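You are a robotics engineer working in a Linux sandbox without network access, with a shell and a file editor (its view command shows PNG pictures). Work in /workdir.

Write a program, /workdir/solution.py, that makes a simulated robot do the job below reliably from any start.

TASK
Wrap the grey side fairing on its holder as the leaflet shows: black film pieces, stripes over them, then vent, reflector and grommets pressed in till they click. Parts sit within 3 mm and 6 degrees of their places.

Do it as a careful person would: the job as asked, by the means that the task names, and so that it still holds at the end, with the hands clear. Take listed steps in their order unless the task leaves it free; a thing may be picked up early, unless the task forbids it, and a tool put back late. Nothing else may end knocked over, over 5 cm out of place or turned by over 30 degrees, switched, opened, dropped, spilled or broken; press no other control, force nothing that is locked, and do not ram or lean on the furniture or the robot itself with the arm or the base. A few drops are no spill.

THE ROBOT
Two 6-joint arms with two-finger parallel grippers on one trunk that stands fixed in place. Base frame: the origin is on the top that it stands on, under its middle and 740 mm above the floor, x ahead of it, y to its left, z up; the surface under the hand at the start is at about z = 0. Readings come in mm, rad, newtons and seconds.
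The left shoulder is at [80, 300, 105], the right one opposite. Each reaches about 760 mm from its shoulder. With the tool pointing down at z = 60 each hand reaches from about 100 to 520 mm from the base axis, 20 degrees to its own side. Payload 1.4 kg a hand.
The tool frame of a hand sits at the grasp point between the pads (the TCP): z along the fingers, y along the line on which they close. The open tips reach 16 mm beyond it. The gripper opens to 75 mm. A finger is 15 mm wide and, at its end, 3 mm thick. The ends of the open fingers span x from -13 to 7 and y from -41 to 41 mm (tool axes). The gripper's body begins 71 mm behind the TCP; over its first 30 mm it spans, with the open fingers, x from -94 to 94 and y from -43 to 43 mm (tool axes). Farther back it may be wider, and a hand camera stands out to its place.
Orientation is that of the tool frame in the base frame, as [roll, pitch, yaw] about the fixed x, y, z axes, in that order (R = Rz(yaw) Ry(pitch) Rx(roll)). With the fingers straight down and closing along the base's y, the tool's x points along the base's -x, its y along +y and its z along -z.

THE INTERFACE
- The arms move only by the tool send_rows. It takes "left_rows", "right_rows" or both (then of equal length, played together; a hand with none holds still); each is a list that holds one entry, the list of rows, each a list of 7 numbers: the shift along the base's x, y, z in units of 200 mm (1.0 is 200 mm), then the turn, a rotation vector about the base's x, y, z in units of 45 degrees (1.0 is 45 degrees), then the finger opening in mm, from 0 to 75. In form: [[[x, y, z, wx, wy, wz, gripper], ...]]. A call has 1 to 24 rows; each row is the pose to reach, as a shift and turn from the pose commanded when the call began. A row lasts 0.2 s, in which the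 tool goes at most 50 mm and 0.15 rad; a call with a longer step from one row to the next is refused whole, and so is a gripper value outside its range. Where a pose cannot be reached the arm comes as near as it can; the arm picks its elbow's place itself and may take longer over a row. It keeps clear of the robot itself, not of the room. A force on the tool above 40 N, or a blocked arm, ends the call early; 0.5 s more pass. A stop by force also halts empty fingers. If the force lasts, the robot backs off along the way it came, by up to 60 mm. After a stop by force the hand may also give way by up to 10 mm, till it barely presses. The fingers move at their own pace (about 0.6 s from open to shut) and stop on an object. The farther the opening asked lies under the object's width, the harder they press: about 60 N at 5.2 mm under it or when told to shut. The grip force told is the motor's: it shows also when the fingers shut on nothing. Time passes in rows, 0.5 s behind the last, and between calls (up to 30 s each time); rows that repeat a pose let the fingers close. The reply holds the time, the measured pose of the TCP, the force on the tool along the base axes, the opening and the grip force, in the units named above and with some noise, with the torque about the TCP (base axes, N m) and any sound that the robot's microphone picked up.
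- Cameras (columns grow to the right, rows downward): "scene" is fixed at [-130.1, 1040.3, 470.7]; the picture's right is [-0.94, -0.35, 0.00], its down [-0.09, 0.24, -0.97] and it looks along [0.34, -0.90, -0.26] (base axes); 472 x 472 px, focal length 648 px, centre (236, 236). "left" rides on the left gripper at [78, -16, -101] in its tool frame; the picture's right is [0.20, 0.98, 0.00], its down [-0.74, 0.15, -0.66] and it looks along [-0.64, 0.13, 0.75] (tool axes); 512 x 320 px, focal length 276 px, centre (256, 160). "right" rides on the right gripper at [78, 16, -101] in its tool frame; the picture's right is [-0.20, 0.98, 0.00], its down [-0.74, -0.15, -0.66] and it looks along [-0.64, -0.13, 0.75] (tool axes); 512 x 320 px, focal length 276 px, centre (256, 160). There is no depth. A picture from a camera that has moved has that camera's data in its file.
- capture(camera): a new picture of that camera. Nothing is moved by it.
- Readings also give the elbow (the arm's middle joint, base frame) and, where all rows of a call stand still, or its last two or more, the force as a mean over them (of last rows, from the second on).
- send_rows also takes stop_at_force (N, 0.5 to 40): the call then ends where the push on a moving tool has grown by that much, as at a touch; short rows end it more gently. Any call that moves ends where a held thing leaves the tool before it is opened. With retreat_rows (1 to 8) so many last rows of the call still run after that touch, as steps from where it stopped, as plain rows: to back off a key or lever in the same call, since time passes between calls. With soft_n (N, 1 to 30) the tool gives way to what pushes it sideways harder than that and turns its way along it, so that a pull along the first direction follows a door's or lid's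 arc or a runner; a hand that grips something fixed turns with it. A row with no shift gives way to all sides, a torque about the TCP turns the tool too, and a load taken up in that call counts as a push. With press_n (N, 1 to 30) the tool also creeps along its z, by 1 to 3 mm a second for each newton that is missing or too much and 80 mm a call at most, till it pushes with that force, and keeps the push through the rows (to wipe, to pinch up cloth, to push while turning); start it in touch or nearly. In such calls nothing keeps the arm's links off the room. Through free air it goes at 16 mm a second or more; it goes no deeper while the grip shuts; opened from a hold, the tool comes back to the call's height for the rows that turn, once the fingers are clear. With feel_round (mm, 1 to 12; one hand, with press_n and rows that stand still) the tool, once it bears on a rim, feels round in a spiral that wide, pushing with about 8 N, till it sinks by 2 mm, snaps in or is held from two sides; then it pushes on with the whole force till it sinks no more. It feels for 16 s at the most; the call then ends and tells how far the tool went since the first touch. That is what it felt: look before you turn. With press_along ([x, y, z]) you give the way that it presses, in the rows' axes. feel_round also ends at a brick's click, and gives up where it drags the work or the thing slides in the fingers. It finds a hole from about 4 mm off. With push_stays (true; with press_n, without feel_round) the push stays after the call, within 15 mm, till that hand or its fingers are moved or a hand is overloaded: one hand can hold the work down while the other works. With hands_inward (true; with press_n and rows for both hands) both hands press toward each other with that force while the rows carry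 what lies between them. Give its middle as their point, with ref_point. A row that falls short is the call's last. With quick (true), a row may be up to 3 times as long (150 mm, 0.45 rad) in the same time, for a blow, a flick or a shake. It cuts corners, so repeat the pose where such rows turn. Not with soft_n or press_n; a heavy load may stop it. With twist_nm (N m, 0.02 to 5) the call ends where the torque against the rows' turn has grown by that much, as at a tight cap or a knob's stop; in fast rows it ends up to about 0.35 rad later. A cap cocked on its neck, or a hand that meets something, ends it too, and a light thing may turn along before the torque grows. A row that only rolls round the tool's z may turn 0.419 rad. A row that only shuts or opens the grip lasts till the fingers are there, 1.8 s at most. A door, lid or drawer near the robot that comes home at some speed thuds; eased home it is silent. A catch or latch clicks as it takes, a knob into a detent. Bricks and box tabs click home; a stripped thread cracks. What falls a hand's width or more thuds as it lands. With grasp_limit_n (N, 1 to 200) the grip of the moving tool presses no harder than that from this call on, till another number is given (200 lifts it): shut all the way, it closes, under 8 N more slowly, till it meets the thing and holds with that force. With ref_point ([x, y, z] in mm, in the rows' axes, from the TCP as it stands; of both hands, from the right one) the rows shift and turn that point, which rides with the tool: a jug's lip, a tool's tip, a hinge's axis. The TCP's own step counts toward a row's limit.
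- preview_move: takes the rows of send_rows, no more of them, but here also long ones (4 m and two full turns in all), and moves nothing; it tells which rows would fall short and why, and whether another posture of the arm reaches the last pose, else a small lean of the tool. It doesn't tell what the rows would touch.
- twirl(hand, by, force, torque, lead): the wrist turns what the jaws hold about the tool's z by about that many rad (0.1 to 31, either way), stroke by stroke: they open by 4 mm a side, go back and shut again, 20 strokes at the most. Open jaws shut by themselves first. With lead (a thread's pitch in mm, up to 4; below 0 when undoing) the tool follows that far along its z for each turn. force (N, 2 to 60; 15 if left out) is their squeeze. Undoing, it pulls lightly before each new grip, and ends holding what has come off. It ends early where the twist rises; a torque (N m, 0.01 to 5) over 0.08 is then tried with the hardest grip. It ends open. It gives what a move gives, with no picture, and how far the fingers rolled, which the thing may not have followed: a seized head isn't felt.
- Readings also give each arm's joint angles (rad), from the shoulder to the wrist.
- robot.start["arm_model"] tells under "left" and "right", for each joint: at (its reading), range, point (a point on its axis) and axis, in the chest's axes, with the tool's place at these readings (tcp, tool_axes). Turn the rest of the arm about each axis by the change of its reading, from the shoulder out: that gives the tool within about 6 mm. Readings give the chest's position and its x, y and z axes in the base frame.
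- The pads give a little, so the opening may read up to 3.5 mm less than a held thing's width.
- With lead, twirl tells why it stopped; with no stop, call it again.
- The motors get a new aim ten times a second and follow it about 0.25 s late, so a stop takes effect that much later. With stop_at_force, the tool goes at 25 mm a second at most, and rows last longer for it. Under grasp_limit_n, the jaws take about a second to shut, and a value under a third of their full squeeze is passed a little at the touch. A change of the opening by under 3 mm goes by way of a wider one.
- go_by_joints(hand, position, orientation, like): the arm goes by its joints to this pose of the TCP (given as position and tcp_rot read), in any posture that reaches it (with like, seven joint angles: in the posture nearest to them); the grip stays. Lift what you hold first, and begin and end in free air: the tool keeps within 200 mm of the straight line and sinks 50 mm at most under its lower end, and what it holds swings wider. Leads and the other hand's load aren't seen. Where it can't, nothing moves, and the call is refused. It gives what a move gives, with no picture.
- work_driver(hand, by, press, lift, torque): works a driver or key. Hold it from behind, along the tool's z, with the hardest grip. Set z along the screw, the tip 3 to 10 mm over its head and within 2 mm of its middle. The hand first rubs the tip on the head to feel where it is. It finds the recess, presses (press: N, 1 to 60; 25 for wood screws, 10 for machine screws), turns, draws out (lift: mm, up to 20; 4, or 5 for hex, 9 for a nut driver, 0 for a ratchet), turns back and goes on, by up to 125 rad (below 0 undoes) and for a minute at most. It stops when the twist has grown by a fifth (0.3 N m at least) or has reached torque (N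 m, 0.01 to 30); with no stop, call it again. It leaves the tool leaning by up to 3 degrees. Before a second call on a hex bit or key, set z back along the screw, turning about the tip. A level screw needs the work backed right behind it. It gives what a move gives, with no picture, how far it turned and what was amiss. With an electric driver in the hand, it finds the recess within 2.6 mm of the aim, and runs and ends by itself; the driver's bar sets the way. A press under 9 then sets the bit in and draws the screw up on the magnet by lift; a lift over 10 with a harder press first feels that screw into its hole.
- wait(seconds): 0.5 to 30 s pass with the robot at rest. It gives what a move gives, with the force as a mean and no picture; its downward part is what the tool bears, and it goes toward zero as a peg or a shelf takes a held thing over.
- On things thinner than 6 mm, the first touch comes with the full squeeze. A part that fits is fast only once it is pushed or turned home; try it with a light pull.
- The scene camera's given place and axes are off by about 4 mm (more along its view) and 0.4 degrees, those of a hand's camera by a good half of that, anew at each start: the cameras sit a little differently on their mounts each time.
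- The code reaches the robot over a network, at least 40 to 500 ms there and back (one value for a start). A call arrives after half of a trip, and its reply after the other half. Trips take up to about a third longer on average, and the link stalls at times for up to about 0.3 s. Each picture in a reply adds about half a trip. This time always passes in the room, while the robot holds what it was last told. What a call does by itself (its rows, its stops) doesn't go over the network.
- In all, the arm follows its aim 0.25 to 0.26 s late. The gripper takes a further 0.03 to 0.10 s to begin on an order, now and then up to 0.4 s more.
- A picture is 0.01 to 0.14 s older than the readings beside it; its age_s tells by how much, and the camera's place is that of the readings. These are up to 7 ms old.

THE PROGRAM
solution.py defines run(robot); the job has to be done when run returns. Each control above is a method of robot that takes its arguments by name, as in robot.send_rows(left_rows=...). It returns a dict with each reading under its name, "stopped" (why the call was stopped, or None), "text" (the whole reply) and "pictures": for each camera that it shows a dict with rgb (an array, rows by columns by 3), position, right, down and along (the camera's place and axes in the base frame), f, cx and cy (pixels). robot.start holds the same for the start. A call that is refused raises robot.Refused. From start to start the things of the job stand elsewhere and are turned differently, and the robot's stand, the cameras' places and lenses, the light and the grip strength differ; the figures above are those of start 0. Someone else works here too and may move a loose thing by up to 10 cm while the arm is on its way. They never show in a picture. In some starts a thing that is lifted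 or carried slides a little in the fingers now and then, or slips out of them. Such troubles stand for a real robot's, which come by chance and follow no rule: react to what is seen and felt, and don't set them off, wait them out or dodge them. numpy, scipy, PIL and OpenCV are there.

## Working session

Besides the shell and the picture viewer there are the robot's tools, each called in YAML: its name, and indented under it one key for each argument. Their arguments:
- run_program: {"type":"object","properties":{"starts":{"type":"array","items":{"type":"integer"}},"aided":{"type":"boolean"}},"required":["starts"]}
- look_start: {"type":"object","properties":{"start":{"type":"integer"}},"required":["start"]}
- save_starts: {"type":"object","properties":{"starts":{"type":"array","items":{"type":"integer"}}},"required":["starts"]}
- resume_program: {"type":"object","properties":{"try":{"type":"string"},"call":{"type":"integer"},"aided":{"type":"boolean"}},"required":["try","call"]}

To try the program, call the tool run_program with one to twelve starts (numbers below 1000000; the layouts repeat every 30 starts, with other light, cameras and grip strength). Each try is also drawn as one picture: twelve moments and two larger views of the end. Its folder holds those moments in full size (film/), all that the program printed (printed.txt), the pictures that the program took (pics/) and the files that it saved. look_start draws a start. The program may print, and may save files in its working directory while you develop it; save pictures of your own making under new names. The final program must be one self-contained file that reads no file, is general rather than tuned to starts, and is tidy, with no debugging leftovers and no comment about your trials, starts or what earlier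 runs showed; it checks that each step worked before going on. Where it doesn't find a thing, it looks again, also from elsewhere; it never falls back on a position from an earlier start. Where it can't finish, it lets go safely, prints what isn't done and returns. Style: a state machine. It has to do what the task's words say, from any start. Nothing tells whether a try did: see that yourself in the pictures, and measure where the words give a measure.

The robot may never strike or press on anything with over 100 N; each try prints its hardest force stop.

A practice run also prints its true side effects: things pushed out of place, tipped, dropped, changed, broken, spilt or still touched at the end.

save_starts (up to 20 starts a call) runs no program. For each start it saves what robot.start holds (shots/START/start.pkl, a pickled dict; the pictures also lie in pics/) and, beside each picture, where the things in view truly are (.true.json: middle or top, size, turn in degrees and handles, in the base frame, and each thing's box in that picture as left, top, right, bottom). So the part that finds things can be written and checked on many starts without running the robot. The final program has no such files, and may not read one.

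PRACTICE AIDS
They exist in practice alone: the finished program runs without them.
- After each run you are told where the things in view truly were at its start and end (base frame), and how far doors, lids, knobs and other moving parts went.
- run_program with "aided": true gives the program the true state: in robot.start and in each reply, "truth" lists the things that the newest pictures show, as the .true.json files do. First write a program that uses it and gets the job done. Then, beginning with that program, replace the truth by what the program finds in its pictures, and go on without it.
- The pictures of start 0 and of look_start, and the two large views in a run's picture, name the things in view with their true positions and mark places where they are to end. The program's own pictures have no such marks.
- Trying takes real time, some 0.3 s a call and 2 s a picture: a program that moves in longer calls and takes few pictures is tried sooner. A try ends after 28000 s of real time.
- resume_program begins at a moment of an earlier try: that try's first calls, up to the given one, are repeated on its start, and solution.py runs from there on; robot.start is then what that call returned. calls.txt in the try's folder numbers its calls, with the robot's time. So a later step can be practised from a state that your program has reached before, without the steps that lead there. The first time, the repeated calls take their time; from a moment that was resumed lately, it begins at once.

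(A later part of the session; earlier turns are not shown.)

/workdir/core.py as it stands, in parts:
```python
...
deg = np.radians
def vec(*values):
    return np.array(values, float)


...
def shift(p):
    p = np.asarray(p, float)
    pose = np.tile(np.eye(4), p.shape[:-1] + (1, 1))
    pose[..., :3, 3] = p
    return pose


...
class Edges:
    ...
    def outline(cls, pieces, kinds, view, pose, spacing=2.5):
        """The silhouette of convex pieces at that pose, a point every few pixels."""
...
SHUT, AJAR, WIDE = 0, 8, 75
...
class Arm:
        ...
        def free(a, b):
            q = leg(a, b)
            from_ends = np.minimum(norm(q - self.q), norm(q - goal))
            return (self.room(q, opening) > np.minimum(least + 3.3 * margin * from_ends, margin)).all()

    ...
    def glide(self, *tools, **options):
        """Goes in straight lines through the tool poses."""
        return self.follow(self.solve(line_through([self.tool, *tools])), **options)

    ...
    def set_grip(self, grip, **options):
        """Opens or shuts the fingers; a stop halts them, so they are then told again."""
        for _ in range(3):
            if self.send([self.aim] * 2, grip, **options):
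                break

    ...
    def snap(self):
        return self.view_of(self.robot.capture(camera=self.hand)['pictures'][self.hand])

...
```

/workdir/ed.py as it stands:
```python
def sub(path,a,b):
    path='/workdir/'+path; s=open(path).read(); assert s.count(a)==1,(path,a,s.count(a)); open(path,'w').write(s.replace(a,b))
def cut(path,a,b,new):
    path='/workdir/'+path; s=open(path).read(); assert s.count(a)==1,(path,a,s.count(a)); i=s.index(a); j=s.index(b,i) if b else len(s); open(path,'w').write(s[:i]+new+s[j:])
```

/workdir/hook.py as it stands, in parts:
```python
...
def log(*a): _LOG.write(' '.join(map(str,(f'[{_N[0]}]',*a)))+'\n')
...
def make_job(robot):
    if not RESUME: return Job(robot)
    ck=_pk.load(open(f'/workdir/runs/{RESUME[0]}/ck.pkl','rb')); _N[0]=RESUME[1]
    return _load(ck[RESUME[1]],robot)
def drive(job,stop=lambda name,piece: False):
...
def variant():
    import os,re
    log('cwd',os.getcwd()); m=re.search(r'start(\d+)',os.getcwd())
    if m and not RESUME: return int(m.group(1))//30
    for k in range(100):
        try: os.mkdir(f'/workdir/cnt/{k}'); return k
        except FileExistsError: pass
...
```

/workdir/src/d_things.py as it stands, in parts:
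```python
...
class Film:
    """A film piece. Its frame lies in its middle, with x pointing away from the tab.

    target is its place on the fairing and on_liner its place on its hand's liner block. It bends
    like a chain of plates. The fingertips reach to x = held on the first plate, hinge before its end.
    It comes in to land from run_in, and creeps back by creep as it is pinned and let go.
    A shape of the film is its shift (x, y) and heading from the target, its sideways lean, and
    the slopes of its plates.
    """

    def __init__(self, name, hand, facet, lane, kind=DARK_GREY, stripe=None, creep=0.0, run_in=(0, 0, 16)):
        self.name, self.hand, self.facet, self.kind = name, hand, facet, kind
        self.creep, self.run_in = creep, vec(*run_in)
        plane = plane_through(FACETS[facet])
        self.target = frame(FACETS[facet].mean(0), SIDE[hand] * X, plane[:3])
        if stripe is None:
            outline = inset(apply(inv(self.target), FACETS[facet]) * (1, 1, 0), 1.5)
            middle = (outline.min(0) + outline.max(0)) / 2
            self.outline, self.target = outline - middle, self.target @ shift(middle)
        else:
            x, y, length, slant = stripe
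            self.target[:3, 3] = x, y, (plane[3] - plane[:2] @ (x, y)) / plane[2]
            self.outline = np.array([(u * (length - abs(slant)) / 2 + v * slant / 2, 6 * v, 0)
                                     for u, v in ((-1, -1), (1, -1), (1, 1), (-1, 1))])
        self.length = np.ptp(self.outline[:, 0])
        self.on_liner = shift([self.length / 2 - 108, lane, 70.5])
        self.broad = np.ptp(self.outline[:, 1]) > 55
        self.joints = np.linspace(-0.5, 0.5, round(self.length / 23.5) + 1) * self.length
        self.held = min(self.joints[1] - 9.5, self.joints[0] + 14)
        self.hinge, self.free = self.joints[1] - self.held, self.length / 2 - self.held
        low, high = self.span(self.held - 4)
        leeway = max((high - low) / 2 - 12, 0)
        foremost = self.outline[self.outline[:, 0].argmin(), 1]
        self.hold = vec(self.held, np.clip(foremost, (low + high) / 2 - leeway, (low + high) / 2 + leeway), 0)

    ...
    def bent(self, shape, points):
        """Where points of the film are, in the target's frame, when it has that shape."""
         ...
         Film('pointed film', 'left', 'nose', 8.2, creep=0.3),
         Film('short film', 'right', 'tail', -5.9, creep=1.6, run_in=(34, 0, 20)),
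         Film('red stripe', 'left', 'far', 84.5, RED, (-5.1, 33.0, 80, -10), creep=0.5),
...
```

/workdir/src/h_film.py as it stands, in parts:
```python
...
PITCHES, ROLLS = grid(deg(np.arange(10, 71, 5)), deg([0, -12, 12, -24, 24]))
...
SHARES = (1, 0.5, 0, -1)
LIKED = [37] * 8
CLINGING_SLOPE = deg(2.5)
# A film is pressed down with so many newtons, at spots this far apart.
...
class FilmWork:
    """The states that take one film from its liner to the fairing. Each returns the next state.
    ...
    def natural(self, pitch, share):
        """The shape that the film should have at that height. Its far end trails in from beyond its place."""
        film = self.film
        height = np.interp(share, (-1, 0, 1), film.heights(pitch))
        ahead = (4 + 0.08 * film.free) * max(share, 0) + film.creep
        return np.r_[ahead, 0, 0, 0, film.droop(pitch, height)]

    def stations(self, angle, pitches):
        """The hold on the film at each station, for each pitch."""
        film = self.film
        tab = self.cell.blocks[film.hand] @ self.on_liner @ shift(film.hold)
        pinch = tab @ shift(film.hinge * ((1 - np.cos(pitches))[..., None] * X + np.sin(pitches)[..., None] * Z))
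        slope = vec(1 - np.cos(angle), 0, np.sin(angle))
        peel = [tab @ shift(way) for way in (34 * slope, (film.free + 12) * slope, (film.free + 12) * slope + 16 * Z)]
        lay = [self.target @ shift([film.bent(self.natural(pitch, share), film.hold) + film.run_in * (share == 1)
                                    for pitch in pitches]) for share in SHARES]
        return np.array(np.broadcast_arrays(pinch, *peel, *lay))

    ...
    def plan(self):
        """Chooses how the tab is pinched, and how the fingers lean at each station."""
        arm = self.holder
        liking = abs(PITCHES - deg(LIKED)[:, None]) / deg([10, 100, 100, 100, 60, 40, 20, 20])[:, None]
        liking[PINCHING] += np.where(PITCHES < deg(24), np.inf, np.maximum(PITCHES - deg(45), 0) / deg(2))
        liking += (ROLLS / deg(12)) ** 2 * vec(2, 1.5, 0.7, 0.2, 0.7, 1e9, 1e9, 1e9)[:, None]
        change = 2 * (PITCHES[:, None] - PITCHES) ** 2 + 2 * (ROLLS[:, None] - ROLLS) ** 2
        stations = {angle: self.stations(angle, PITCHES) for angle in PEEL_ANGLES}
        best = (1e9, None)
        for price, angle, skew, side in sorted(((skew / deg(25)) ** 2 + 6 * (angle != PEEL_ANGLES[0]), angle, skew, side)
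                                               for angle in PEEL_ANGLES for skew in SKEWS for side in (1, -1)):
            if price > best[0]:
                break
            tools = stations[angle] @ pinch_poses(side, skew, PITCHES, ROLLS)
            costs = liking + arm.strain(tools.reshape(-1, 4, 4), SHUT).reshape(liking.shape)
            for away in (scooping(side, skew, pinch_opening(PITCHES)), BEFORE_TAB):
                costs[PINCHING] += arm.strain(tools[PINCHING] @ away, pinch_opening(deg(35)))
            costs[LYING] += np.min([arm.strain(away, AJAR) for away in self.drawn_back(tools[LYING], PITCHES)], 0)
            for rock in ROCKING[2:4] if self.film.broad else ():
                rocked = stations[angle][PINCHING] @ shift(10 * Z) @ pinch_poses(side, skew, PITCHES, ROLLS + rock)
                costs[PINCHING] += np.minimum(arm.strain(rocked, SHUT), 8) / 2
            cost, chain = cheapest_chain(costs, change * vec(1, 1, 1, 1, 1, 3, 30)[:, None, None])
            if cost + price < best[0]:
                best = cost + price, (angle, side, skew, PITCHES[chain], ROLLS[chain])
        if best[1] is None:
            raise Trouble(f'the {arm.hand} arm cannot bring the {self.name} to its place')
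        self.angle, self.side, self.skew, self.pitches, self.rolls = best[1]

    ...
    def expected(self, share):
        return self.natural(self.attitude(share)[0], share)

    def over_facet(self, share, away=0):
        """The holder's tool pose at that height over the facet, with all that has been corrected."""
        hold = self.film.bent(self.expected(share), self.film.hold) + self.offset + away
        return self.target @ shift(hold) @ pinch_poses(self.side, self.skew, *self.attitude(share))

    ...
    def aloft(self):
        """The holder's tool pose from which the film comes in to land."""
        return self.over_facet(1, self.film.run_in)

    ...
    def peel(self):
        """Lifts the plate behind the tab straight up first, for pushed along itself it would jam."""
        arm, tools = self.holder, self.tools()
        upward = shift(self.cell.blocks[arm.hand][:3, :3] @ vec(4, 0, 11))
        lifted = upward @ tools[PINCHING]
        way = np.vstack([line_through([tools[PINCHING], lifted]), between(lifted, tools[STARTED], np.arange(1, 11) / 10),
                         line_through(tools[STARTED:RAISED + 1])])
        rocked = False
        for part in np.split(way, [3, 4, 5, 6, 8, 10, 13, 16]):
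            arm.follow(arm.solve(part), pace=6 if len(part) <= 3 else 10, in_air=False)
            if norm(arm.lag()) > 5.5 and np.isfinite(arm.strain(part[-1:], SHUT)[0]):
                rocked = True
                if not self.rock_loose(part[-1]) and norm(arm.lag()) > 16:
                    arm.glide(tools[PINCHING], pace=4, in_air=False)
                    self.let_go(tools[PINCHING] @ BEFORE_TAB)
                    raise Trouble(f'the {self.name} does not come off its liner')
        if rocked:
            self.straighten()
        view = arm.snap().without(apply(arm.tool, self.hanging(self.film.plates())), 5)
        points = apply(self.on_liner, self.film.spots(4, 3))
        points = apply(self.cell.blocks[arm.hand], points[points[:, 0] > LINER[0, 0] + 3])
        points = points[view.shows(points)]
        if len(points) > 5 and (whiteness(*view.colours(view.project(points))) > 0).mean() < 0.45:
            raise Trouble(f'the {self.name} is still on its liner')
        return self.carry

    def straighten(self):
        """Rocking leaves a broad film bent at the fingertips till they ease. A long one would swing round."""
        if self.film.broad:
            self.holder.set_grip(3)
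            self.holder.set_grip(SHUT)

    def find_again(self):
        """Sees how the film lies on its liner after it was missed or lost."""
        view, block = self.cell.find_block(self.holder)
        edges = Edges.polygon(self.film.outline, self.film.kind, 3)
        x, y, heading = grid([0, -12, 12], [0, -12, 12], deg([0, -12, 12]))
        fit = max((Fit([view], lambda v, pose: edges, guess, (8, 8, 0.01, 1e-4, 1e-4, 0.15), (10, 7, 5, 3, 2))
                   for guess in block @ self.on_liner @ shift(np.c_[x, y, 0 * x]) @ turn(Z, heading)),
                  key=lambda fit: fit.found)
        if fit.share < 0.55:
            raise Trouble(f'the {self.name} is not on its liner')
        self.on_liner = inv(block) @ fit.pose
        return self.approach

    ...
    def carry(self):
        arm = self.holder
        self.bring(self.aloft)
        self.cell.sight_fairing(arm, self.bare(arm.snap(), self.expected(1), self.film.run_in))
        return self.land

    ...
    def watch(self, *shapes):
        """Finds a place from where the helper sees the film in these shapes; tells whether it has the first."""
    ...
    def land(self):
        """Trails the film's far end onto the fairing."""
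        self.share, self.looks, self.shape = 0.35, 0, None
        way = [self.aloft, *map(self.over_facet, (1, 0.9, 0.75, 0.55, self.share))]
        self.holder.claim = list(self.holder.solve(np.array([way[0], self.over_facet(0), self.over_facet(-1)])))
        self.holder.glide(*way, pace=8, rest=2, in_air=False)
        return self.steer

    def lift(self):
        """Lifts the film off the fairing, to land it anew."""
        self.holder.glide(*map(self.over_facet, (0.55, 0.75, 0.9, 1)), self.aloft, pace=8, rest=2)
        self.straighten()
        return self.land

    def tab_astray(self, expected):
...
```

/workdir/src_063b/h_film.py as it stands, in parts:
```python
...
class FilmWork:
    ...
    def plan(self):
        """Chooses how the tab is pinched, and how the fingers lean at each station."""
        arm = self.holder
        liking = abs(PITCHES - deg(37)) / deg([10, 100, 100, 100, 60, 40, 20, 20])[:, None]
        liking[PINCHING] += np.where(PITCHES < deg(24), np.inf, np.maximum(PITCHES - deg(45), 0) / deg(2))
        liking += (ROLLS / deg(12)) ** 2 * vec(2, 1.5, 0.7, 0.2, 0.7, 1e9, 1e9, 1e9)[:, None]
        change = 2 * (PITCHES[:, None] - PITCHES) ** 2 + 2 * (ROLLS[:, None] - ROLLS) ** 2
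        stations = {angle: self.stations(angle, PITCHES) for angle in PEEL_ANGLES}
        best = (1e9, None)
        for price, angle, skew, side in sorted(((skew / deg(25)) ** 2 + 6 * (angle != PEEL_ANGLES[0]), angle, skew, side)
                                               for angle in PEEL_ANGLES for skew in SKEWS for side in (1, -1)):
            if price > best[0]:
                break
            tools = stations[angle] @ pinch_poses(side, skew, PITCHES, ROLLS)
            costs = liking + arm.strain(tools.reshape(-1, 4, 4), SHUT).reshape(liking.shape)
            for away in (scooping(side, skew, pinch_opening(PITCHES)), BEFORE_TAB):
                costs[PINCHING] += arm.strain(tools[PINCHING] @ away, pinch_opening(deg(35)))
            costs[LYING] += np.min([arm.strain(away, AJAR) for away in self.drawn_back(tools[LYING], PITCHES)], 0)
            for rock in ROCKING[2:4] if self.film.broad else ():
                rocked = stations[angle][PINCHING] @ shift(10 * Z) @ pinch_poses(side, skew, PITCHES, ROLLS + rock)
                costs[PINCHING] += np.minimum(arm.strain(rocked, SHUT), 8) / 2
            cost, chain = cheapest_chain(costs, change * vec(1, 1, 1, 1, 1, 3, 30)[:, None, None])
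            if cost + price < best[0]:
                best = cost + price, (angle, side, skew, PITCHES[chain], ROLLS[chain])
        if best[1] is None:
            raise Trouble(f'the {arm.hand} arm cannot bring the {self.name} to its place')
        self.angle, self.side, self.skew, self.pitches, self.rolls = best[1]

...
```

```bash
cd /workdir && rm -rf src_066 && cp -r src src_066 && python3 - <<'E'
from ed import *
p='src/h_film.py'
sub(p,"LIKED = [37] * 8\n","")
sub(p,"liking = abs(PITCHES - deg(LIKED)[:, None]) /","liking = abs(PITCHES - deg(37)) /")
sub(p,"""        lay = [self.target @ shift([film.bent(self.natural(pitch, share), film.hold) + film.run_in * (share == 1)
                                    for pitch in pitches]) for share in SHARES]""",
"""        lay = [self.target @ shift([film.bent(self.natural(pitch, share), film.hold) + ALOFT * (share == 1)
                                    for pitch in pitches]) for share in SHARES]""")
sub(p,"CLINGING_SLOPE =","# A film comes in to land from this far above where it hangs free.\nALOFT = 16 * Z\nCLINGING_SLOPE =")
sub(p,"return self.over_facet(1, self.film.run_in)","return self.over_facet(1, ALOFT)")
sub(p,"self.expected(1), self.film.run_in))","self.expected(1), ALOFT))")
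sub(p,"""        if rocked:
            self.straighten()
""","""        if rocked and self.film.broad and not self.film.stubby:
            self.ease()
""")
cut(p,"    def straighten(self):","    def find_again(self):",'''    def ease(self):
        """Peeling leaves a broad film bent at the fingertips till they ease. A narrow one would swing round."""
        self.holder.set_grip(3)
        self.holder.set_grip(SHUT)

''')
sub(p,"""        self.holder.glide(*way, pace=8, rest=2, in_air=False)
        return self.steer
""","""        self.holder.glide(*way, pace=8, rest=2, in_air=False)
        if self.film.stubby:
            self.ease()
        return self.steer
""")
sub(p,"""self.aloft, pace=8, rest=2)
        self.straighten()
""","""self.aloft, pace=8, rest=2)
        if self.film.broad and not self.film.stubby:
            self.ease()
""")
p='src/d_things.py'
sub(p,"creep=0.0, run_in=(0, 0, 16)):","creep=0.0):")
sub(p,"        self.creep, self.run_in = creep, vec(*run_in)\n","        self.creep = creep\n")
sub(p,", creep=1.6, run_in=(34, 0, 20))",", creep=1.6)")
sub(p,"    It comes in to land from run_in, and creeps back by creep as it is pinned and let go.\n","    It creeps back by creep as it is pinned and let go.\n")
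sub(p,"        self.broad = np.ptp(self.outline[:, 1]) > 55\n","        self.broad, self.stubby = np.ptp(self.outline[:, 1]) > 55, self.length < 70\n")
E
grep -n "def ease" -A8 src/h_film.py; cat > x_short.py <<'E'
LIMITS[:]=[8,300]
def tilt(arm):
    return [t.get('tilt',t.get('tilt_deg',0)) for t in arm.reply.get('truth') or [] if 'short' in t['name'] and 'film' in t['name']]
_ease=FilmWork.ease
def _eases(n):
    def ease(s):
        s.holder.snap(); log('RES before',tilt(s.holder))
        for k in range(n):
            _ease(s); s.holder.snap(); log('RES eased',tilt(s.holder))
    return ease
watch(FilmWork,'measure',lambda r,s,v,e: log('RES tilt',tilt(s.holder)))
watch(FilmWork,'carry',lambda r,s: log('RES carried',tilt(s.holder)))
@dev
def run(robot):
    global SPACING
    job=make_job(robot); v=variant()%2
    SPACING=24
    FilmWork.ease=_eases(1+v)
    job.queue[1:]=[job.queue[4]]
    drive(job)
E
python3 build.py dev x_short.py && timeout 200 python3 smoke.py 2>&1 | tail -3
```

```text
236:    def ease(self):
237-        """Peeling leaves a broad film bent at the fingertips till they ease. A narrow one would swing round."""
238-        self.holder.set_grip(3)
239-        self.holder.set_grip(SHUT)
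240-
241-    def find_again(self):
242-        """Sees how the film lies on its liner after it was missed or lost."""
243-        view, block = self.cell.find_block(self.holder)
244-        edges = Edges.polygon(self.film.outline, self.film.kind, 3)
smoke ok after 13 calls
```

run_program:
  starts: [27,29,9,13,57,59,39,32]
  aided: true

```text
start 27: the program ran to its end; ended at 213 s after 114 calls; force stops 0; side effects: none; picture: runs/067_start27/film.png
truly, at the start (base frame, mm): long black film piece middle [445.0, -277.0, 70.0], turned 173.0 degrees; teal vinyl stripe middle [394.0, -429.0, 70.0], turned 173.0 degrees; tapered black film piece middle [383.0, 245.0, 70.0], turned 4.0 degrees; red vinyl stripe middle [334.0, 404.0, 70.0], turned 4.0 degrees; pointed black film piece middle [338.0, 327.0, 70.0], turned 4.0 degrees; short black film piece middle [384.0, -352.0, 70.0], turned 173.0 degrees; black vent grille middle [282.0, 165.0, 10.0], turned -47.0 degrees; rubber grommet middle [306.0, -434.0, 9.0], turned -167.0 degrees; rubber grommet middle [236.0, -359.0, 13.0], turned 56.0 degrees; liner block middle [408.0, 325.0, 35.0], turned -86.0 degrees; stepped side panel middle [394.0, -520.0, 64.0], turned -90.0 degrees; slotted rack middle [385.0, -565.0, 9.0], turned -90.0 degrees; stepped side panel middle [394.0, -565.0, 64.0], turned -90.0 degrees; orange felt squeegee middle [259.0, -330.0, 5.0], turned -124.0 degrees; teal header sign middle [385.0, -610.0, 40.0], turned 0.0 degrees; liner block middle [460.0, -353.0, 35.0], turned -97.0 degrees
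truly, at the end (base frame, mm): long black film piece middle [441.0, -277.0, 70.0], turned 173.0 degrees; teal vinyl stripe middle [390.0, -429.0, 70.0], turned 173.0 degrees; tapered black film piece middle [383.0, 245.0, 70.0], turned 4.0 degrees; red vinyl stripe middle [334.0, 404.0, 70.0], turned 4.0 degrees; pointed black film piece middle [338.0, 327.0, 70.0], turned 4.0 degrees; short black film piece middle [321.0, -115.0, 34.0], turned -90.0 degrees; black vent grille middle [282.0, 165.0, 10.0], turned -47.0 degrees; orange reflector middle [434.0, -30.0, 10.0], turned 138.0 degrees; rubber grommet middle [306.0, -434.0, 9.0], turned -167.0 degrees; rubber grommet middle [236.0, -359.0, 13.0], turned 56.0 degrees; liner block middle [408.0, 325.0, 35.0], turned -86.0 degrees; orange felt squeegee middle [259.0, -330.0, 5.0], turned -124.0 degrees; liner block middle [457.0, -353.0, 35.0], turned -97.0 degrees; stepped side panel middle [394.0, -520.0, 64.0], turned -90.0 degrees; stepped side panel middle [394.0, -565.0, 64.0], turned -90.0 degrees; slotted rack middle [385.0, -565.0, 9.0], turned -90.0 degrees
The fairing is wrapped and fitted.

start 29: the program ran to its end; ended at 191 s after 109 calls; force stops 0; side effects: none; picture: runs/067_start29/film.png
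truly, at the start (base frame, mm): long black film piece middle [411.0, -358.0, 70.0], turned -169.0 degrees; teal vinyl stripe middle [410.0, -518.0, 70.0], turned -169.0 degrees; tapered black film piece middle [438.0, 98.0, 70.0], turned 6.0 degrees; red vinyl stripe middle [384.0, 255.0, 70.0], turned 6.0 degrees; pointed black film piece middle [391.0, 179.0, 70.0], turned 6.0 degrees; short black film piece middle [374.0, -446.0, 70.0], turned -169.0 degrees; black vent grille middle [212.0, 135.0, 10.0], turned 22.0 degrees; orange reflector middle [315.0, -386.0, 10.0], turned 59.0 degrees; rubber grommet middle [536.0, -190.0, 9.0], turned 109.0 degrees; rubber grommet middle [200.0, -385.0, 9.0], turned 105.0 degrees; rubber grommet middle [531.0, -86.0, 9.0], turned 64.0 degrees; liner block middle [461.0, 178.0, 35.0], turned -84.0 degrees; orange felt squeegee middle [156.0, -390.0, 5.0], turned -82.0 degrees; stepped side panel middle [394.0, -620.0, 64.0], turned -90.0 degrees; liner block middle [450.0, -425.0, 35.0], turned -79.0 degrees; slotted rack middle [385.0, -665.0, 9.0], turned -90.0 degrees
truly, at the end (base frame, mm): long black film piece middle [411.0, -356.0, 70.0], turned -170.0 degrees; teal vinyl stripe middle [408.0, -516.0, 70.0], turned -170.0 degrees; tapered black film piece middle [438.0, 98.0, 70.0], turned 6.0 degrees; red vinyl stripe middle [384.0, 255.0, 70.0], turned 6.0 degrees; pointed black film piece middle [391.0, 179.0, 70.0], turned 6.0 degrees; short black film piece middle [320.0, -214.0, 34.0], turned -90.0 degrees; black vent grille middle [212.0, 135.0, 10.0], turned 22.0 degrees; orange reflector middle [315.0, -386.0, 10.0], turned 59.0 degrees; rubber grommet middle [536.0, -190.0, 9.0], turned 109.0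 degrees; rubber grommet middle [200.0, -385.0, 9.0], turned 105.0 degrees; rubber grommet middle [531.0, -86.0, 9.0], turned 64.0 degrees; liner block middle [450.0, -424.0, 35.0], turned -80.0 degrees; orange felt squeegee middle [156.0, -390.0, 5.0], turned -82.0 degrees; cross screwdriver middle [300.0, 578.0, 15.0], turned 0.0 degrees; liner block middle [461.0, 178.0, 35.0], turned -84.0 degrees; stepped side panel middle [394.0, -620.0, 64.0], turned -90.0 degrees
The fairing is wrapped and fitted.

start 9: the program ran to its end; ended at 200 s after 109 calls; force stops 0; side effects: none; picture: runs/067_start9/film.png
truly, at the start (base frame, mm): long black film piece middle [429.0, -144.0, 70.0], turned 176.0 degrees; teal vinyl stripe middle [386.0, -298.0, 70.0], turned 176.0 degrees; tapered black film piece middle [403.0, 302.0, 70.0], turned 32.0 degrees; pointed black film piece middle [331.0, 358.0, 70.0], turned 32.0 degrees; short black film piece middle [371.0, -221.0, 70.0], turned 176.0 degrees; black vent grille middle [540.0, 67.0, 10.0], turned 95.0 degrees; orange reflector middle [427.0, 137.0, 10.0], turned 176.0 degrees; rubber grommet middle [534.0, -70.0, 9.0], turned 76.0 degrees; rubber grommet middle [425.0, 20.0, 9.0], turned -143.0 degrees; rubber grommet middle [315.0, -187.0, 9.0], turned -143.0 degrees; liner block middle [392.0, 385.0, 35.0], turned -58.0 degrees; liner block middle [448.0, -218.0, 35.0], turned -94.0 degrees; stepped side panel middle [394.0, -420.0, 64.0], turned -90.0 degrees; stepped side panel middle [394.0, -465.0, 64.0], turned -90.0 degrees; slotted rack middle [385.0, -465.0, 9.0], turned -90.0 degrees; teal header sign middle [385.0, -510.0, 40.0], turned 0.0 degrees
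truly, at the end (base frame, mm): long black film piece middle [429.0, -143.0, 70.0], turned 176.0 degrees; teal vinyl stripe middle [385.0, -297.0, 70.0], turned 176.0 degrees; tapered black film piece middle [403.0, 302.0, 70.0], turned 32.0 degrees; red vinyl stripe middle [290.0, 421.0, 70.0], turned 32.0 degrees; pointed black film piece middle [331.0, 358.0, 70.0], turned 32.0 degrees; short black film piece middle [323.0, -16.0, 33.0], turned -89.0 degrees; black vent grille middle [540.0, 67.0, 10.0], turned 95.0 degrees; orange reflector middle [427.0, 137.0, 10.0], turned 176.0 degrees; rubber grommet middle [534.0, -70.0, 9.0], turned 76.0 degrees; rubber grommet middle [425.0, 20.0, 9.0], turned -143.0 degrees; rubber grommet middle [315.0, -187.0, 9.0], turned -143.0 degrees; stepped side panel middle [394.0, -420.0, 64.0], turned -90.0 degrees; liner block middle [392.0, 385.0, 35.0], turned -58.0 degrees; stepped side panel middle [394.0, -465.0, 64.0], turned -90.0 degrees; teal header sign middle [385.0, -510.0, 40.0], turned 0.0 degrees; slotted rack middle [385.0, -465.0, 9.0], turned -90.0 degrees
The fairing is wrapped and fitted.

start 13: the program ran to its end; ended at 207 s after 113 calls; force stops 0; side effects: none; picture: runs/067_start13/film.png
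truly, at the start (base frame, mm): long black film piece middle [407.0, -217.0, 70.0], turned 177.0 degrees; teal vinyl stripe middle [366.0, -372.0, 70.0], turned 177.0 degrees; tapered black film piece middle [400.0, 248.0, 70.0], turned 4.0 degrees; red vinyl stripe middle [352.0, 406.0, 70.0], turned 4.0 degrees; pointed black film piece middle [356.0, 330.0, 70.0], turned 4.0 degrees; short black film piece middle [350.0, -295.0, 70.0], turned 177.0 degrees; black vent grille middle [149.0, 255.0, 10.0], turned 45.0 degrees; orange reflector middle [535.0, 70.0, 10.0], turned -136.0 degrees; rubber grommet middle [248.0, 195.0, 9.0], turned 51.0 degrees; rubber grommet middle [430.0, 86.0, 9.0], turned 29.0 degrees; rubber grommet middle [522.0, -113.0, 9.0], turned 31.0 degrees; liner block middle [426.0, 327.0, 35.0], turned -86.0 degrees; liner block middle [427.0, -291.0, 35.0], turned -93.0 degrees; orange felt squeegee middle [262.0, -289.0, 5.0], turned -61.0 degrees; stepped side panel middle [394.0, -470.0, 64.0], turned -90.0 degrees; stepped side panel middle [394.0, -515.0, 64.0], turned -90.0 degrees
truly, at the end (base frame, mm): long black film piece middle [406.0, -217.0, 70.0], turned 177.0 degrees; teal vinyl stripe middle [365.0, -371.0, 70.0], turned 177.0 degrees; tapered black film piece middle [400.0, 248.0, 70.0], turned 4.0 degrees; red vinyl stripe middle [352.0, 406.0, 70.0], turned 4.0 degrees; pointed black film piece middle [356.0, 330.0, 70.0], turned 4.0 degrees; short black film piece middle [321.0, -64.0, 34.0], turned -90.0 degrees; black vent grille middle [149.0, 255.0, 10.0], turned 45.0 degrees; orange reflector middle [535.0, 70.0, 10.0], turned -136.0 degrees; rubber grommet middle [248.0, 195.0, 9.0], turned 51.0 degrees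; rubber grommet middle [430.0, 86.0, 9.0], turned 29.0 degrees; rubber grommet middle [522.0, -113.0, 9.0], turned 31.0 degrees; stepped side panel middle [394.0, -470.0, 64.0], turned -90.0 degrees; liner block middle [426.0, -291.0, 35.0], turned -93.0 degrees; liner block middle [426.0, 327.0, 35.0], turned -86.0 degrees; stepped side panel middle [394.0, -515.0, 64.0], turned -90.0 degrees; orange felt squeegee middle [262.0, -289.0, 5.0], turned -61.0 degrees
The fairing is wrapped and fitted.

start 57: the program ran to its end; ended at 208 s after 113 calls; force stops 0; side effects: none; picture: runs/067_start57/film.png
truly, at the start (base frame, mm): long black film piece middle [445.0, -277.0, 70.0], turned 173.0 degrees; teal vinyl stripe middle [394.0, -429.0, 70.0], turned 173.0 degrees; tapered black film piece middle [383.0, 245.0, 70.0], turned 4.0 degrees; red vinyl stripe middle [334.0, 404.0, 70.0], turned 4.0 degrees; pointed black film piece middle [338.0, 327.0, 70.0], turned 4.0 degrees; short black film piece middle [384.0, -352.0, 70.0], turned 173.0 degrees; black vent grille middle [282.0, 165.0, 10.0], turned -47.0 degrees; rubber grommet middle [306.0, -434.0, 9.0], turned -167.0 degrees; rubber grommet middle [236.0, -359.0, 13.0], turned 56.0 degrees; liner block middle [408.0, 325.0, 35.0], turned -86.0 degrees; stepped side panel middle [394.0, -520.0, 64.0], turned -90.0 degrees; slotted rack middle [385.0, -565.0, 9.0], turned -90.0 degrees; stepped side panel middle [394.0, -565.0, 64.0], turned -90.0 degrees; orange felt squeegee middle [259.0, -330.0, 5.0], turned -124.0 degrees; teal header sign middle [385.0, -610.0, 40.0], turned 0.0 degrees; liner block middle [460.0, -353.0, 35.0], turned -97.0 degrees
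truly, at the end (base frame, mm): long black film piece middle [442.0, -277.0, 70.0], turned 173.0 degrees; teal vinyl stripe middle [391.0, -429.0, 70.0], turned 173.0 degrees; tapered black film piece middle [383.0, 245.0, 70.0], turned 4.0 degrees; red vinyl stripe middle [334.0, 404.0, 70.0], turned 4.0 degrees; pointed black film piece middle [338.0, 327.0, 70.0], turned 4.0 degrees; short black film piece middle [321.0, -114.0, 34.0], turned -90.0 degrees; black vent grille middle [282.0, 165.0, 10.0], turned -47.0 degrees; orange reflector middle [434.0, -30.0, 10.0], turned 138.0 degrees; rubber grommet middle [306.0, -434.0, 9.0], turned -167.0 degrees; rubber grommet middle [236.0, -359.0, 13.0], turned 56.0 degrees; liner block middle [408.0, 325.0, 35.0], turned -86.0 degrees; orange felt squeegee middle [259.0, -330.0, 5.0], turned -124.0 degrees; liner block middle [457.0, -353.0, 35.0], turned -97.0 degrees; stepped side panel middle [394.0, -520.0, 64.0], turned -90.0 degrees; stepped side panel middle [394.0, -565.0, 64.0], turned -90.0 degrees; slotted rack middle [385.0, -565.0, 9.0], turned -90.0 degrees
The fairing is wrapped and fitted.

start 59: the program ran to its end; ended at 212 s after 122 calls; force stops 0; side effects: none; picture: runs/067_start59/film.png
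truly, at the start (base frame, mm): long black film piece middle [411.0, -358.0, 70.0], turned -169.0 degrees; teal vinyl stripe middle [410.0, -518.0, 70.0], turned -169.0 degrees; tapered black film piece middle [438.0, 98.0, 70.0], turned 6.0 degrees; red vinyl stripe middle [384.0, 255.0, 70.0], turned 6.0 degrees; pointed black film piece middle [391.0, 179.0, 70.0], turned 6.0 degrees; short black film piece middle [374.0, -446.0, 70.0], turned -169.0 degrees; black vent grille middle [212.0, 135.0, 10.0], turned 22.0 degrees; orange reflector middle [315.0, -386.0, 10.0], turned 59.0 degrees; rubber grommet middle [536.0, -190.0, 9.0], turned 109.0 degrees; rubber grommet middle [200.0, -385.0, 9.0], turned 105.0 degrees; rubber grommet middle [531.0, -86.0, 9.0], turned 64.0 degrees; liner block middle [461.0, 178.0, 35.0], turned -84.0 degrees; orange felt squeegee middle [156.0, -390.0, 5.0], turned -82.0 degrees; stepped side panel middle [394.0, -620.0, 64.0], turned -90.0 degrees; liner block middle [450.0, -425.0, 35.0], turned -79.0 degrees; slotted rack middle [385.0, -665.0, 9.0], turned -90.0 degrees
truly, at the end (base frame, mm): long black film piece middle [410.0, -355.0, 70.0], turned -171.0 degrees; teal vinyl stripe middle [405.0, -515.0, 70.0], turned -171.0 degrees; tapered black film piece middle [438.0, 98.0, 70.0], turned 6.0 degrees; short black film piece middle [322.0, -215.0, 34.0], turned -89.0 degrees; black vent grille middle [212.0, 135.0, 10.0], turned 22.0 degrees; orange reflector middle [315.0, -386.0, 10.0], turned 59.0 degrees; rubber grommet middle [536.0, -190.0, 9.0], turned 109.0 degrees; rubber grommet middle [200.0, -385.0, 9.0], turned 105.0 degrees; rubber grommet middle [531.0, -86.0, 9.0], turned 64.0 degrees; liner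 block middle [448.0, -423.0, 35.0], turned -81.0 degrees; orange felt squeegee middle [156.0, -390.0, 5.0], turned -82.0 degrees; cross screwdriver middle [300.0, 578.0, 15.0], turned 0.0 degrees; liner block middle [461.0, 178.0, 35.0], turned -84.0 degrees; stepped side panel middle [394.0, -620.0, 64.0], turned -90.0 degrees; grey side fairing middle [318.0, -140.0, 27.0], turned -90.0 degrees; stepped side panel middle [394.0, -665.0, 64.0], turned -90.0 degrees
The fairing is wrapped and fitted.

start 39: the program ran to its end; ended at 213 s after 115 calls; force stops 0; side effects: none; picture: runs/067_start39/film.png
truly, at the start (base frame, mm): long black film piece middle [429.0, -144.0, 70.0], turned 176.0 degrees; teal vinyl stripe middle [386.0, -298.0, 70.0], turned 176.0 degrees; tapered black film piece middle [403.0, 302.0, 70.0], turned 32.0 degrees; red vinyl stripe middle [290.0, 421.0, 70.0], turned 32.0 degrees; pointed black film piece middle [331.0, 358.0, 70.0], turned 32.0 degrees; short black film piece middle [371.0, -221.0, 70.0], turned 176.0 degrees; black vent grille middle [540.0, 67.0, 10.0], turned 95.0 degrees; orange reflector middle [427.0, 137.0, 10.0], turned 176.0 degrees; rubber grommet middle [534.0, -70.0, 9.0], turned 76.0 degrees; rubber grommet middle [425.0, 20.0, 9.0], turned -143.0 degrees; liner block middle [392.0, 385.0, 35.0], turned -58.0 degrees; liner block middle [448.0, -218.0, 35.0], turned -94.0 degrees; stepped side panel middle [394.0, -420.0, 64.0], turned -90.0 degrees; stepped side panel middle [394.0, -465.0, 64.0], turned -90.0 degrees; slotted rack middle [385.0, -465.0, 9.0], turned -90.0 degrees; teal header sign middle [385.0, -510.0, 40.0], turned 0.0 degrees
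truly, at the end (base frame, mm): long black film piece middle [429.0, -143.0, 70.0], turned 176.0 degrees; teal vinyl stripe middle [385.0, -297.0, 70.0], turned 176.0 degrees; tapered black film piece middle [403.0, 302.0, 70.0], turned 32.0 degrees; red vinyl stripe middle [290.0, 421.0, 70.0], turned 32.0 degrees; pointed black film piece middle [331.0, 358.0, 70.0], turned 32.0 degrees; short black film piece middle [321.0, -15.0, 34.0], turned -88.0 degrees; black vent grille middle [540.0, 67.0, 10.0], turned 95.0 degrees; orange reflector middle [427.0, 137.0, 10.0], turned 176.0 degrees; rubber grommet middle [534.0, -70.0, 9.0], turned 76.0 degrees; rubber grommet middle [425.0, 20.0, 9.0], turned -143.0 degrees; rubber grommet middle [315.0, -187.0, 9.0], turned -143.0 degrees; stepped side panel middle [394.0, -420.0, 64.0], turned -90.0 degrees; liner block middle [392.0, 385.0, 35.0], turned -58.0 degrees; stepped side panel middle [394.0, -465.0, 64.0], turned -90.0 degrees; teal header sign middle [385.0, -510.0, 40.0], turned 0.0 degrees; slotted rack middle [385.0, -465.0, 9.0], turned -90.0 degrees
The fairing is wrapped and fitted.

start 32: the program ran to its end; ended at 226 s after 116 calls; force stops 0; side effects: none; picture: runs/067_start32/film.png
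truly, at the start (base frame, mm): long black film piece middle [422.0, -303.0, 70.0], turned -175.0 degrees; teal vinyl stripe middle [404.0, -462.0, 70.0], turned -175.0 degrees; tapered black film piece middle [398.0, 190.0, 70.0], turned -6.0 degrees; red vinyl stripe middle [376.0, 351.0, 70.0], turned -6.0 degrees; pointed black film piece middle [369.0, 273.0, 70.0], turned -6.0 degrees; short black film piece middle [375.0, -387.0, 70.0], turned -175.0 degrees; black vent grille middle [538.0, 74.0, 10.0], turned -102.0 degrees; orange reflector middle [259.0, 201.0, 10.0], turned 34.0 degrees; rubber grommet middle [526.0, -210.0, 9.0], turned -131.0 degrees; rubber grommet middle [391.0, -213.0, 9.0], turned 34.0 degrees; rubber grommet middle [300.0, -295.0, 9.0], turned -106.0 degrees; liner block middle [435.0, 260.0, 35.0], turned -96.0 degrees; liner block middle [454.0, -374.0, 35.0], turned -85.0 degrees; orange felt squeegee middle [253.0, -298.0, 5.0], turned -106.0 degrees; stepped side panel middle [394.0, -520.0, 64.0], turned -90.0 degrees; stepped side panel middle [394.0, -565.0, 64.0], turned -90.0 degrees
truly, at the end (base frame, mm): long black film piece middle [420.0, -302.0, 70.0], turned -176.0 degrees; teal vinyl stripe middle [401.0, -461.0, 70.0], turned -176.0 degrees; tapered black film piece middle [398.0, 190.0, 70.0], turned -6.0 degrees; pointed black film piece middle [369.0, 273.0, 70.0], turned -6.0 degrees; short black film piece middle [322.0, -117.0, 33.0], turned -89.0 degrees; black vent grille middle [538.0, 74.0, 10.0], turned -102.0 degrees; orange reflector middle [259.0, 201.0, 10.0], turned 34.0 degrees; rubber grommet middle [526.0, -210.0, 9.0], turned -131.0 degrees; rubber grommet middle [391.0, -213.0,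 9.0], turned 34.0 degrees; rubber grommet middle [300.0, -295.0, 9.0], turned -106.0 degrees; liner block middle [451.0, -373.0, 35.0], turned -86.0 degrees; stepped side panel middle [394.0, -520.0, 64.0], turned -90.0 degrees; orange felt squeegee middle [253.0, -298.0, 5.0], turned -106.0 degrees; liner block middle [435.0, 260.0, 35.0], turned -96.0 degrees; stepped side panel middle [394.0, -565.0, 64.0], turned -90.0 degrees; slotted rack middle [385.0, -565.0, 9.0], turned -90.0 degrees
The fairing is wrapped and fitted.
```

```bash
cd /workdir && for r in runs/067_*; do echo "== $r"; grep -E "FINAL|Trouble|FAILED|  ! |RES (before|eased)|\] plan" $r/log.txt | cut -c1-110; grep -E "meas S" $r/log.txt | sed -n '1p;$p' | cut -c1-120; grep -c "meas S" $r/log.txt; done
```

```text
== runs/067_start13
[47] plan short film pitch [35. 35. 35. 35. 40. 55. 65. 65.] roll [0. 0. 0. 0. 0. 0. 0. 0.] skew -5 side 1 ang
[76] RES before [2]
[79] RES eased [19]
[112] FINAL short film x y deg [ 0.91  0.75 -0.23] corner 1.6 col [ 0.1  0.1  0.2 -0.   0.   0.1 -0.   0.   0.
[81] meas S0.35 r0 tip  -0.8   0.1 tab  -1.1  -0.0  -0.9 hd -0.9 sl 24 off [0. 0. 0.] skew -5 F
[89] meas S-1.00 r1 tip  -0.6   0.5 tab  -0.6   0.5  -0.5 hd -0.3 sl -1 off [ 1.1 -0.1  1. ] skew -5 F
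5
== runs/067_start27
[48] plan short film pitch [35. 35. 35. 35. 35. 40. 40. 40.] roll [0. 0. 0. 0. 0. 0. 0. 0.] skew -15 side 1 an
[77] RES before [27]
[80] RES eased [10]
[113] FINAL short film x y deg [ 0.18  0.51 -0.21] corner 1.4 col [ 0.1  0.1  0.2 -0.   0.   0.  -0.   0.   0.
[82] meas S0.35 r0 tip  -1.0   1.3 tab  -1.7   1.2  -1.9 hd -0.5 sl 19 off [0. 0. 0.] skew -15 F
[92] meas S-1.00 r3 tip  -1.1   0.0 tab  -1.1   0.4  -1.0 hd -0.5 sl  1 off [ 0.9 -1.2  2.7] skew -15 F
6
== runs/067_start29
[48] plan short film pitch [35. 35. 35. 35. 35. 40. 45. 45.] roll [0. 0. 0. 0. 0. 0. 0. 0.] skew -35 side 1 an
[73] RES before [25]
[76] RES eased [10]
[108] FINAL short film x y deg [ 0.86  1.62 -0.34] corner 2.5 col [ 0.1  0.2  0.2 -0.   0.   0.  -0.   0.   0.
[78] meas S0.35 r0 tip  -3.8   0.7 tab  -3.6   1.0   0.4 hd -0.4 sl 24 off [0. 0. 0.] skew -35 F
[84] meas S-1.00 r1 tip   0.9   1.4 tab   0.9   1.6  -0.2 hd -0.4 sl  1 off [ 3.9 -0.8  0.3] skew -35 F
4
== runs/067_start32
[50] plan short film pitch [35. 35. 35. 35. 35. 40. 40. 40.] roll [0. 0. 0. 0. 0. 0. 0. 0.] skew -20 side 1 an
[77] RES before [29]
[80] RES eased [15]
[83] RES eased [7]
[115] FINAL short film x y deg [-1.39 -0.14  0.86] corner 2.0 col [ 0.1  0.2  0.2 -0.1 -0.   0.  -0.   0.   0.
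[85] meas S0.35 r0 tip  -2.4  -1.7 tab  -1.5   0.5   0.5 hd -2.3 sl 24 off [0. 0. 0.] skew -20 F
[93] meas S-1.00 r2 tip  -0.4  -0.0 tab  -0.6  -0.3  -0.6 hd  0.3 sl  1 off [ 0.9 -1.5  0.4] skew -18 F
5
== runs/067_start39
[49] plan short film pitch [35. 35. 35. 35. 40. 45. 45. 50.] roll [0. 0. 0. 0. 0. 0. 0. 0.] skew -20 side -1 a
[74] RES before [2]
[77] RES eased [10]
[80] RES eased [8]
[114] FINAL short film x y deg [0.31 0.3  2.2 ] corner 1.9 col [0.1 0.2 0.2 0.  0.1 0.1 0.  0.  0.1]
[82] meas S0.35 r0 tip  -1.2  -1.8 tab  -1.1  -1.6  -1.0 hd -1.6 sl 21 off [0. 0. 0.] skew -20 F
[94] meas S-1.00 r4 tip   0.3   0.8 tab  -0.1   0.1  -0.6 hd  0.9 sl  0 off [-0.6 -0.   1.9] skew -18 F
7
== runs/067_start57
[49] plan short film pitch [35. 35. 35. 35. 35. 40. 40. 40.] roll [0. 0. 0. 0. 0. 0. 0. 0.] skew -10 side 1 an
[76] RES before [36]
[79] RES eased [14]
[82] RES eased [10]
[112] FINAL short film x y deg [0.69 0.07 0.36] corner 1.2 col [ 0.1  0.1  0.2 -0.   0.   0.1  0.   0.   0.1]
[84] meas S0.35 r0 tip  -0.2   1.5 tab  -0.8   0.9  -1.4 hd -0.0 sl 20 off [0. 0. 0.] skew -10 F
[90] meas S-1.00 r1 tip  -0.4   0.0 tab  -0.7  -0.1  -1.3 hd  0.1 sl  1 off [ 0.3 -1.5  1.5] skew -10 F
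4
== runs/067_start59
[54] plan short film pitch [35. 35. 35. 35. 35. 40. 45. 45.] roll [0. 0. 0. 0. 0. 0. 0. 0.] skew -35 side 1 an
[78] RES before [26]
[81] RES eased [17]
[84] RES eased [7]
[121] FINAL short film x y deg [-0.02  0.32  0.41] corner 0.7 col [ 0.1  0.2  0.2 -0.   0.   0.  -0.   0.   0.
[86] meas S0.35 r0 tip  -3.7  -2.8 tab  -2.3   0.5   0.6 hd -3.6 sl 25 off [0. 0. 0.] skew -35 F
[98] meas S-1.00 r4 tip  -0.2   0.2 tab  -0.2   0.5  -0.4 hd -0.3 sl  0 off [ 2.4  0.5 -0.2] skew -32 F
7
== runs/067_start9
[49] plan short film pitch [35. 35. 35. 35. 40. 45. 45. 50.] roll [0. 0. 0. 0. 0. 0. 0. 0.] skew -20 side -1 a
[74] RES before [19]
[77] RES eased [11]
[108] FINAL short film x y deg [-1.19 -0.69  0.53] corner 2.2 col [0.1 0.2 0.2 0.  0.1 0.1 0.  0.  0.1]
[79] meas S0.35 r0 tip  -4.8   0.0 tab  -4.8   0.6  -1.1 hd -1.7 sl 21 off [0. 0. 0.] skew -20 F
[87] meas S-1.00 r2 tip  -0.8  -0.5 tab  -0.9  -0.8  -0.1 hd  0.3 sl  0 off [ 3.8 -0.9  1. ] skew -18 F
5
```

```bash
cd /workdir && cat t_cmd.py; cat src/b_arm.py | head -100; grep -nE "Trouble|STATE (approach|take) |Error" runs/063_start1033/log.txt | tail -12; grep -nE "Trouble|STATE (approach|take) |Error" runs/063_start1041/log.txt | tail -32
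```

```text
import ck,sys,glob
from core import *
np.set_printoptions(precision=1,suppress=True,linewidth=200)
def tcp(o,h):
    T=shift(o[h+'_position']); T[:3,:3]=Rotation.from_euler('xyz',o[h+'_tcp_rot']).as_matrix(); return T
def track(run,h):
    R=ck.rec(run); C=tcp(R[0][2],h); out={}
    for c in sorted(R):
        n,k,o=R[c]
        if n!='send_rows' or h+'_rows' not in k: continue
        r=np.array(k[h+'_rows'][0])[-1]; N=np.eye(4); N[:3,:3]=Rotation.from_rotvec(r[3:6]*deg(45)).as_matrix()@C[:3,:3]; N[:3,3]=C[:3,3]+200*r[:3]; C=N; M=tcp(o,h)
        bad=o['stopped'] or 'out of reach' in o['text']
        qc,qm=(np.degrees(joints_for(h,T@inv(TIP_TO_TCP))) for T in (C,M)); out[c]=(qm,qc-qm,place(C)-place(M),bad)
        if bad: C=M
    return out
if __name__=='__main__':
  for run,h,a,b in (('063_start1033','right',600,658),('063_start1041','left',470,510)):
    for c,(qm,d,p,bad) in track(run,h).items():
        if a<=c<=b: print(c,qm,'cmd-meas',d,p,bad or '')
  D=np.array([v[1] for d in sorted(glob.glob('runs/063_*')) for h in SIDE for v in track(d[5:],h).values()]); print(np.percentile(D,[0.1,1,10,50,90,99,99.9],axis=0))
# --------------------------------------------------------------------------- shape of an arm

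SIDE = {'left': 1, 'right': -1}
JOINT_AXES = (Z, Y, Y, Y, X, Z)
JOINT_LOW = vec(-2.58, -1.535, 0.40, -1.535, -1.535, -2.059)
JOINT_HIGH = vec(2.58, 2.059, 3.054, 1.535, 1.535, 2.059)
LINKS = np.array([(20, 0, 0), (0, 0, 264.03), (-60.03, 0, 245), (0, 0, 74.04), (0, 0, 0)], float)
WRIST_TO_TIP = vec(44, 0, 182.28)
TIP_TO_TCP = shift([0, 0, -16])
LINK_MASSES = ((1, 1.4, (0, 0, 132)), (2, 1.0, (-30, 0, 122)), (3, 0.45, (0, 0, 37)),
               (4, 0.4, (0, 0, 0)), (5, 0.7, (15, 0, 70)))
# Balls (link, x, y, z, radius) that cover the arm behind the gripper.
ARM_BALLS = np.array([(1, 0, 0, 90, 48), (1, 0, 0, 150, 48), (1, 0, 0, 210, 52), (2, -15, 0, 0, 68),
                      (2, -60, 0, 50, 52), (2, -60, 0, 105, 44), (2, -60, 0, 155, 42),
                      (2, -60, 0, 200, 42), (3, 0, 0, 0, 50), (3, -62, 0, 66, 54),
                      (5, 0, 0, -5, 40), (5, 0, 0, 28, 38), (5, 0, 0, 60, 38)], float)
WRIST_BALL = 9
# Balls round an arm's foot, from its shoulder.
FOOT_BALLS = np.array([(0, 0, -25, 69), (0, 0, -60, 69), (0, 40, -55, 62), (0, -40, -55, 62)], float)
# Cuts through a finger of the shut gripper: z, then from where to where it reaches in x and in y.
FINGER = np.array([(0, -6, 5.6, 0.2, 3.1), (-21.3, -24, 5.7, 0.4, 5.4), (-51, -51, 6.3, 2.4, 16.7),
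                   (-61, -66, 6, 2, 25), (-68, -90, 6, 0, 28), (-82, -93, 6, 0, 28)])
GRIPPER_BODY = ((-93, -44, -102), (5, 44, -80))
# What comes lowest when the hand leans: its camera, or the back of its body.
HAND_ENDS = np.array([(81, 0, -122), (-86, -30, -88), (-86, 30, -88)])


def shoulder(hand):
    return vec(60, 300 * SIDE[hand], 105)


def link_poses(hand, q):
    """Poses of the six links and, last, of the tool, for joint angles q[..., 6]."""
    poses = [shift(shoulder(hand)) @ turn(Z, q[..., 0])]
    for joint in range(1, 6):
        poses.append(poses[-1] @ shift(LINKS[joint - 1]) @ turn(JOINT_AXES[joint], q[..., joint]))
    return poses + [poses[-1] @ shift(WRIST_TO_TIP)]


def joints_for(hand, tool):
    """Joint angles that put the tool at the pose(s); out of reach, the elbow is past its limit."""
    wrist = apply(tool, -WRIST_TO_TIP) - shoulder(hand)
    swing = np.arctan2(wrist[..., 1], wrist[..., 0])
    m = turn(Z, -swing) @ tool
    pitch = (np.arctan2(m[..., 0, 2], m[..., 2, 2]) + 1) % (2 * np.pi) - 1
    out = norm(wrist[..., :2]) - LINKS[0, 0] - LINKS[3, 2] * np.sin(pitch)
    up = wrist[..., 2] - LINKS[3, 2] * np.cos(pitch)
    upper, fore = norm(LINKS[1:3])
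    bend = np.arccos(np.clip((out ** 2 + up ** 2 - upper ** 2 - fore ** 2) / (2 * upper * fore), -1, 1))
    lift = np.arctan2(out, up) - np.arctan2(fore * np.sin(bend), upper + fore * np.cos(bend))
    elbow = bend - np.arctan2(LINKS[2, 0], LINKS[2, 2])
    return np.stack([swing, lift, elbow, pitch - lift - elbow, np.arcsin(np.clip(-m[..., 1, 2], -1, 1)),
                     np.arctan2(m[..., 1, 0], m[..., 1, 1])], -1)


def joint_room(q):
    return np.minimum(q - JOINT_LOW, JOINT_HIGH - q).min(-1)


def gravity_torques(hand, q):
    poses = link_poses(hand, q)
    torques = np.zeros(q.shape)
    for link, mass, centre in LINK_MASSES:
        centre = apply(poses[link], vec(*centre))
        for joint in range(1, link + 1):
            moment = np.cross(centre - place(poses[joint]), -9.81e-3 * mass * Z)
            torques[..., joint] += (moment * (poses[joint][..., :3, :3] @ JOINT_AXES[joint])).sum(-1)
    return torques


def finger_pieces(opening):
    """Convex pieces (their corners, tool frame) of both fingers, from the tips back."""
    pieces = []
    for sign in (1, -1):
        rings = [[(x, sign * (opening / 2 + y), z) for x in (x0, x1) for y in (y0, y1)]
                 for z, x0, x1, y0, y1 in FINGER]
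        pieces += [np.array(a + b) for a, b in zip(rings, rings[1:])]
    return pieces


def gripper_balls(hand, opening):
    """Balls (x, y, z, radius; tool frame) on the gripper, with more room the farther from the tips."""
    balls = []
    for z in (0, -4, -9, -16, -25, -36, -48, -60, -68, -80):
        x0, x1, y0, y1 = (np.interp(-z, -FINGER[:, 0], column) for column in FINGER.T[1:])
        for x in np.linspace(x0, x1, 2 + int((x1 - x0) / 24)):
            balls += [(x, sign * (opening / 2 + y), z, -0.07 * z) for sign in (1, -1) for y in (y0, y1)]
    balls += [(x, y, -92, 16) for x in (-86, -57, -29, 0) for y in (-36, 0, 36)]
    side = SIDE[hand]
    return np.array(balls + [(81, -16 * side, -122, 24), (45, -12 * side, -126, 14), (10, -6 * side, -128, 14)])


def gripper_bulk(hand, opening):
    """Coarser balls on the gripper, as wide as the robot's guard against meeting itself takes it."""
    return np.array([(-48, 0, -72, 73), (81, -17 * SIDE[hand], -126, 34), (35, -10 * SIDE[hand], -126, 16)]
                    + [(x, sign * opening / 2, z, r) for x, z, r in ((0, -6, 5), (-8, -22, 15)) for sign in (1, -1)])


431:[513] STATE approach vent t 1260.1
435:[517] STATE take vent t 1274.6
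519:[551] STATE approach reflector t 1358.5
527:[558] STATE take reflector t 1370.1
538:[566] PRINT Trouble: the reflector sits askew in the fingers
592:[577] STATE approach reflector t 1408.2
596:[581] STATE take reflector t 1420.5
715:[615] STATE approach grommet t 1486.7
719:[618] STATE take grommet t 1493.8
837:[644] STATE approach grommet t 1550.4
843:[650] STATE take grommet t 1568.1
872:ValueError: need at least one array to concatenate
31:[50] STATE approach long film t 95.6
79:[134] STATE approach tapered film t 296.7
123:[212] STATE approach pointed film t 480.6
161:[278] STATE approach short film t 630.9
196:[344] STATE approach red stripe t 783.1
234:[402] STATE approach teal stripe t 890.4
346:[490] STATE approach vent t 1067.9
355:[497] STATE take vent t 1081.6
362:[506] PRINT Trouble: the vent is not in the fingers
430:[513] STATE approach vent t 1109.7
432:[516] STATE take vent t 1121.6
434:[522] PRINT Trouble: the vent is not in the fingers
502:[529] STATE approach vent t 1143.7
510:[537] STATE take vent t 1161.5
584:[561] STATE approach reflector t 1211.5
588:[564] STATE take reflector t 1220.6
599:[572] PRINT Trouble: the reflector sits askew in the fingers
653:[583] STATE approach reflector t 1253.4
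657:[586] STATE take reflector t 1264.5
772:[616] STATE approach grommet t 1311.2
780:[624] STATE take grommet t 1327.5
895:[649] STATE approach grommet t 1373.5
899:[652] STATE take grommet t 1380.2
1020:[695] STATE approach grommet t 1471.3
1024:[698] STATE take grommet t 1478.2
```

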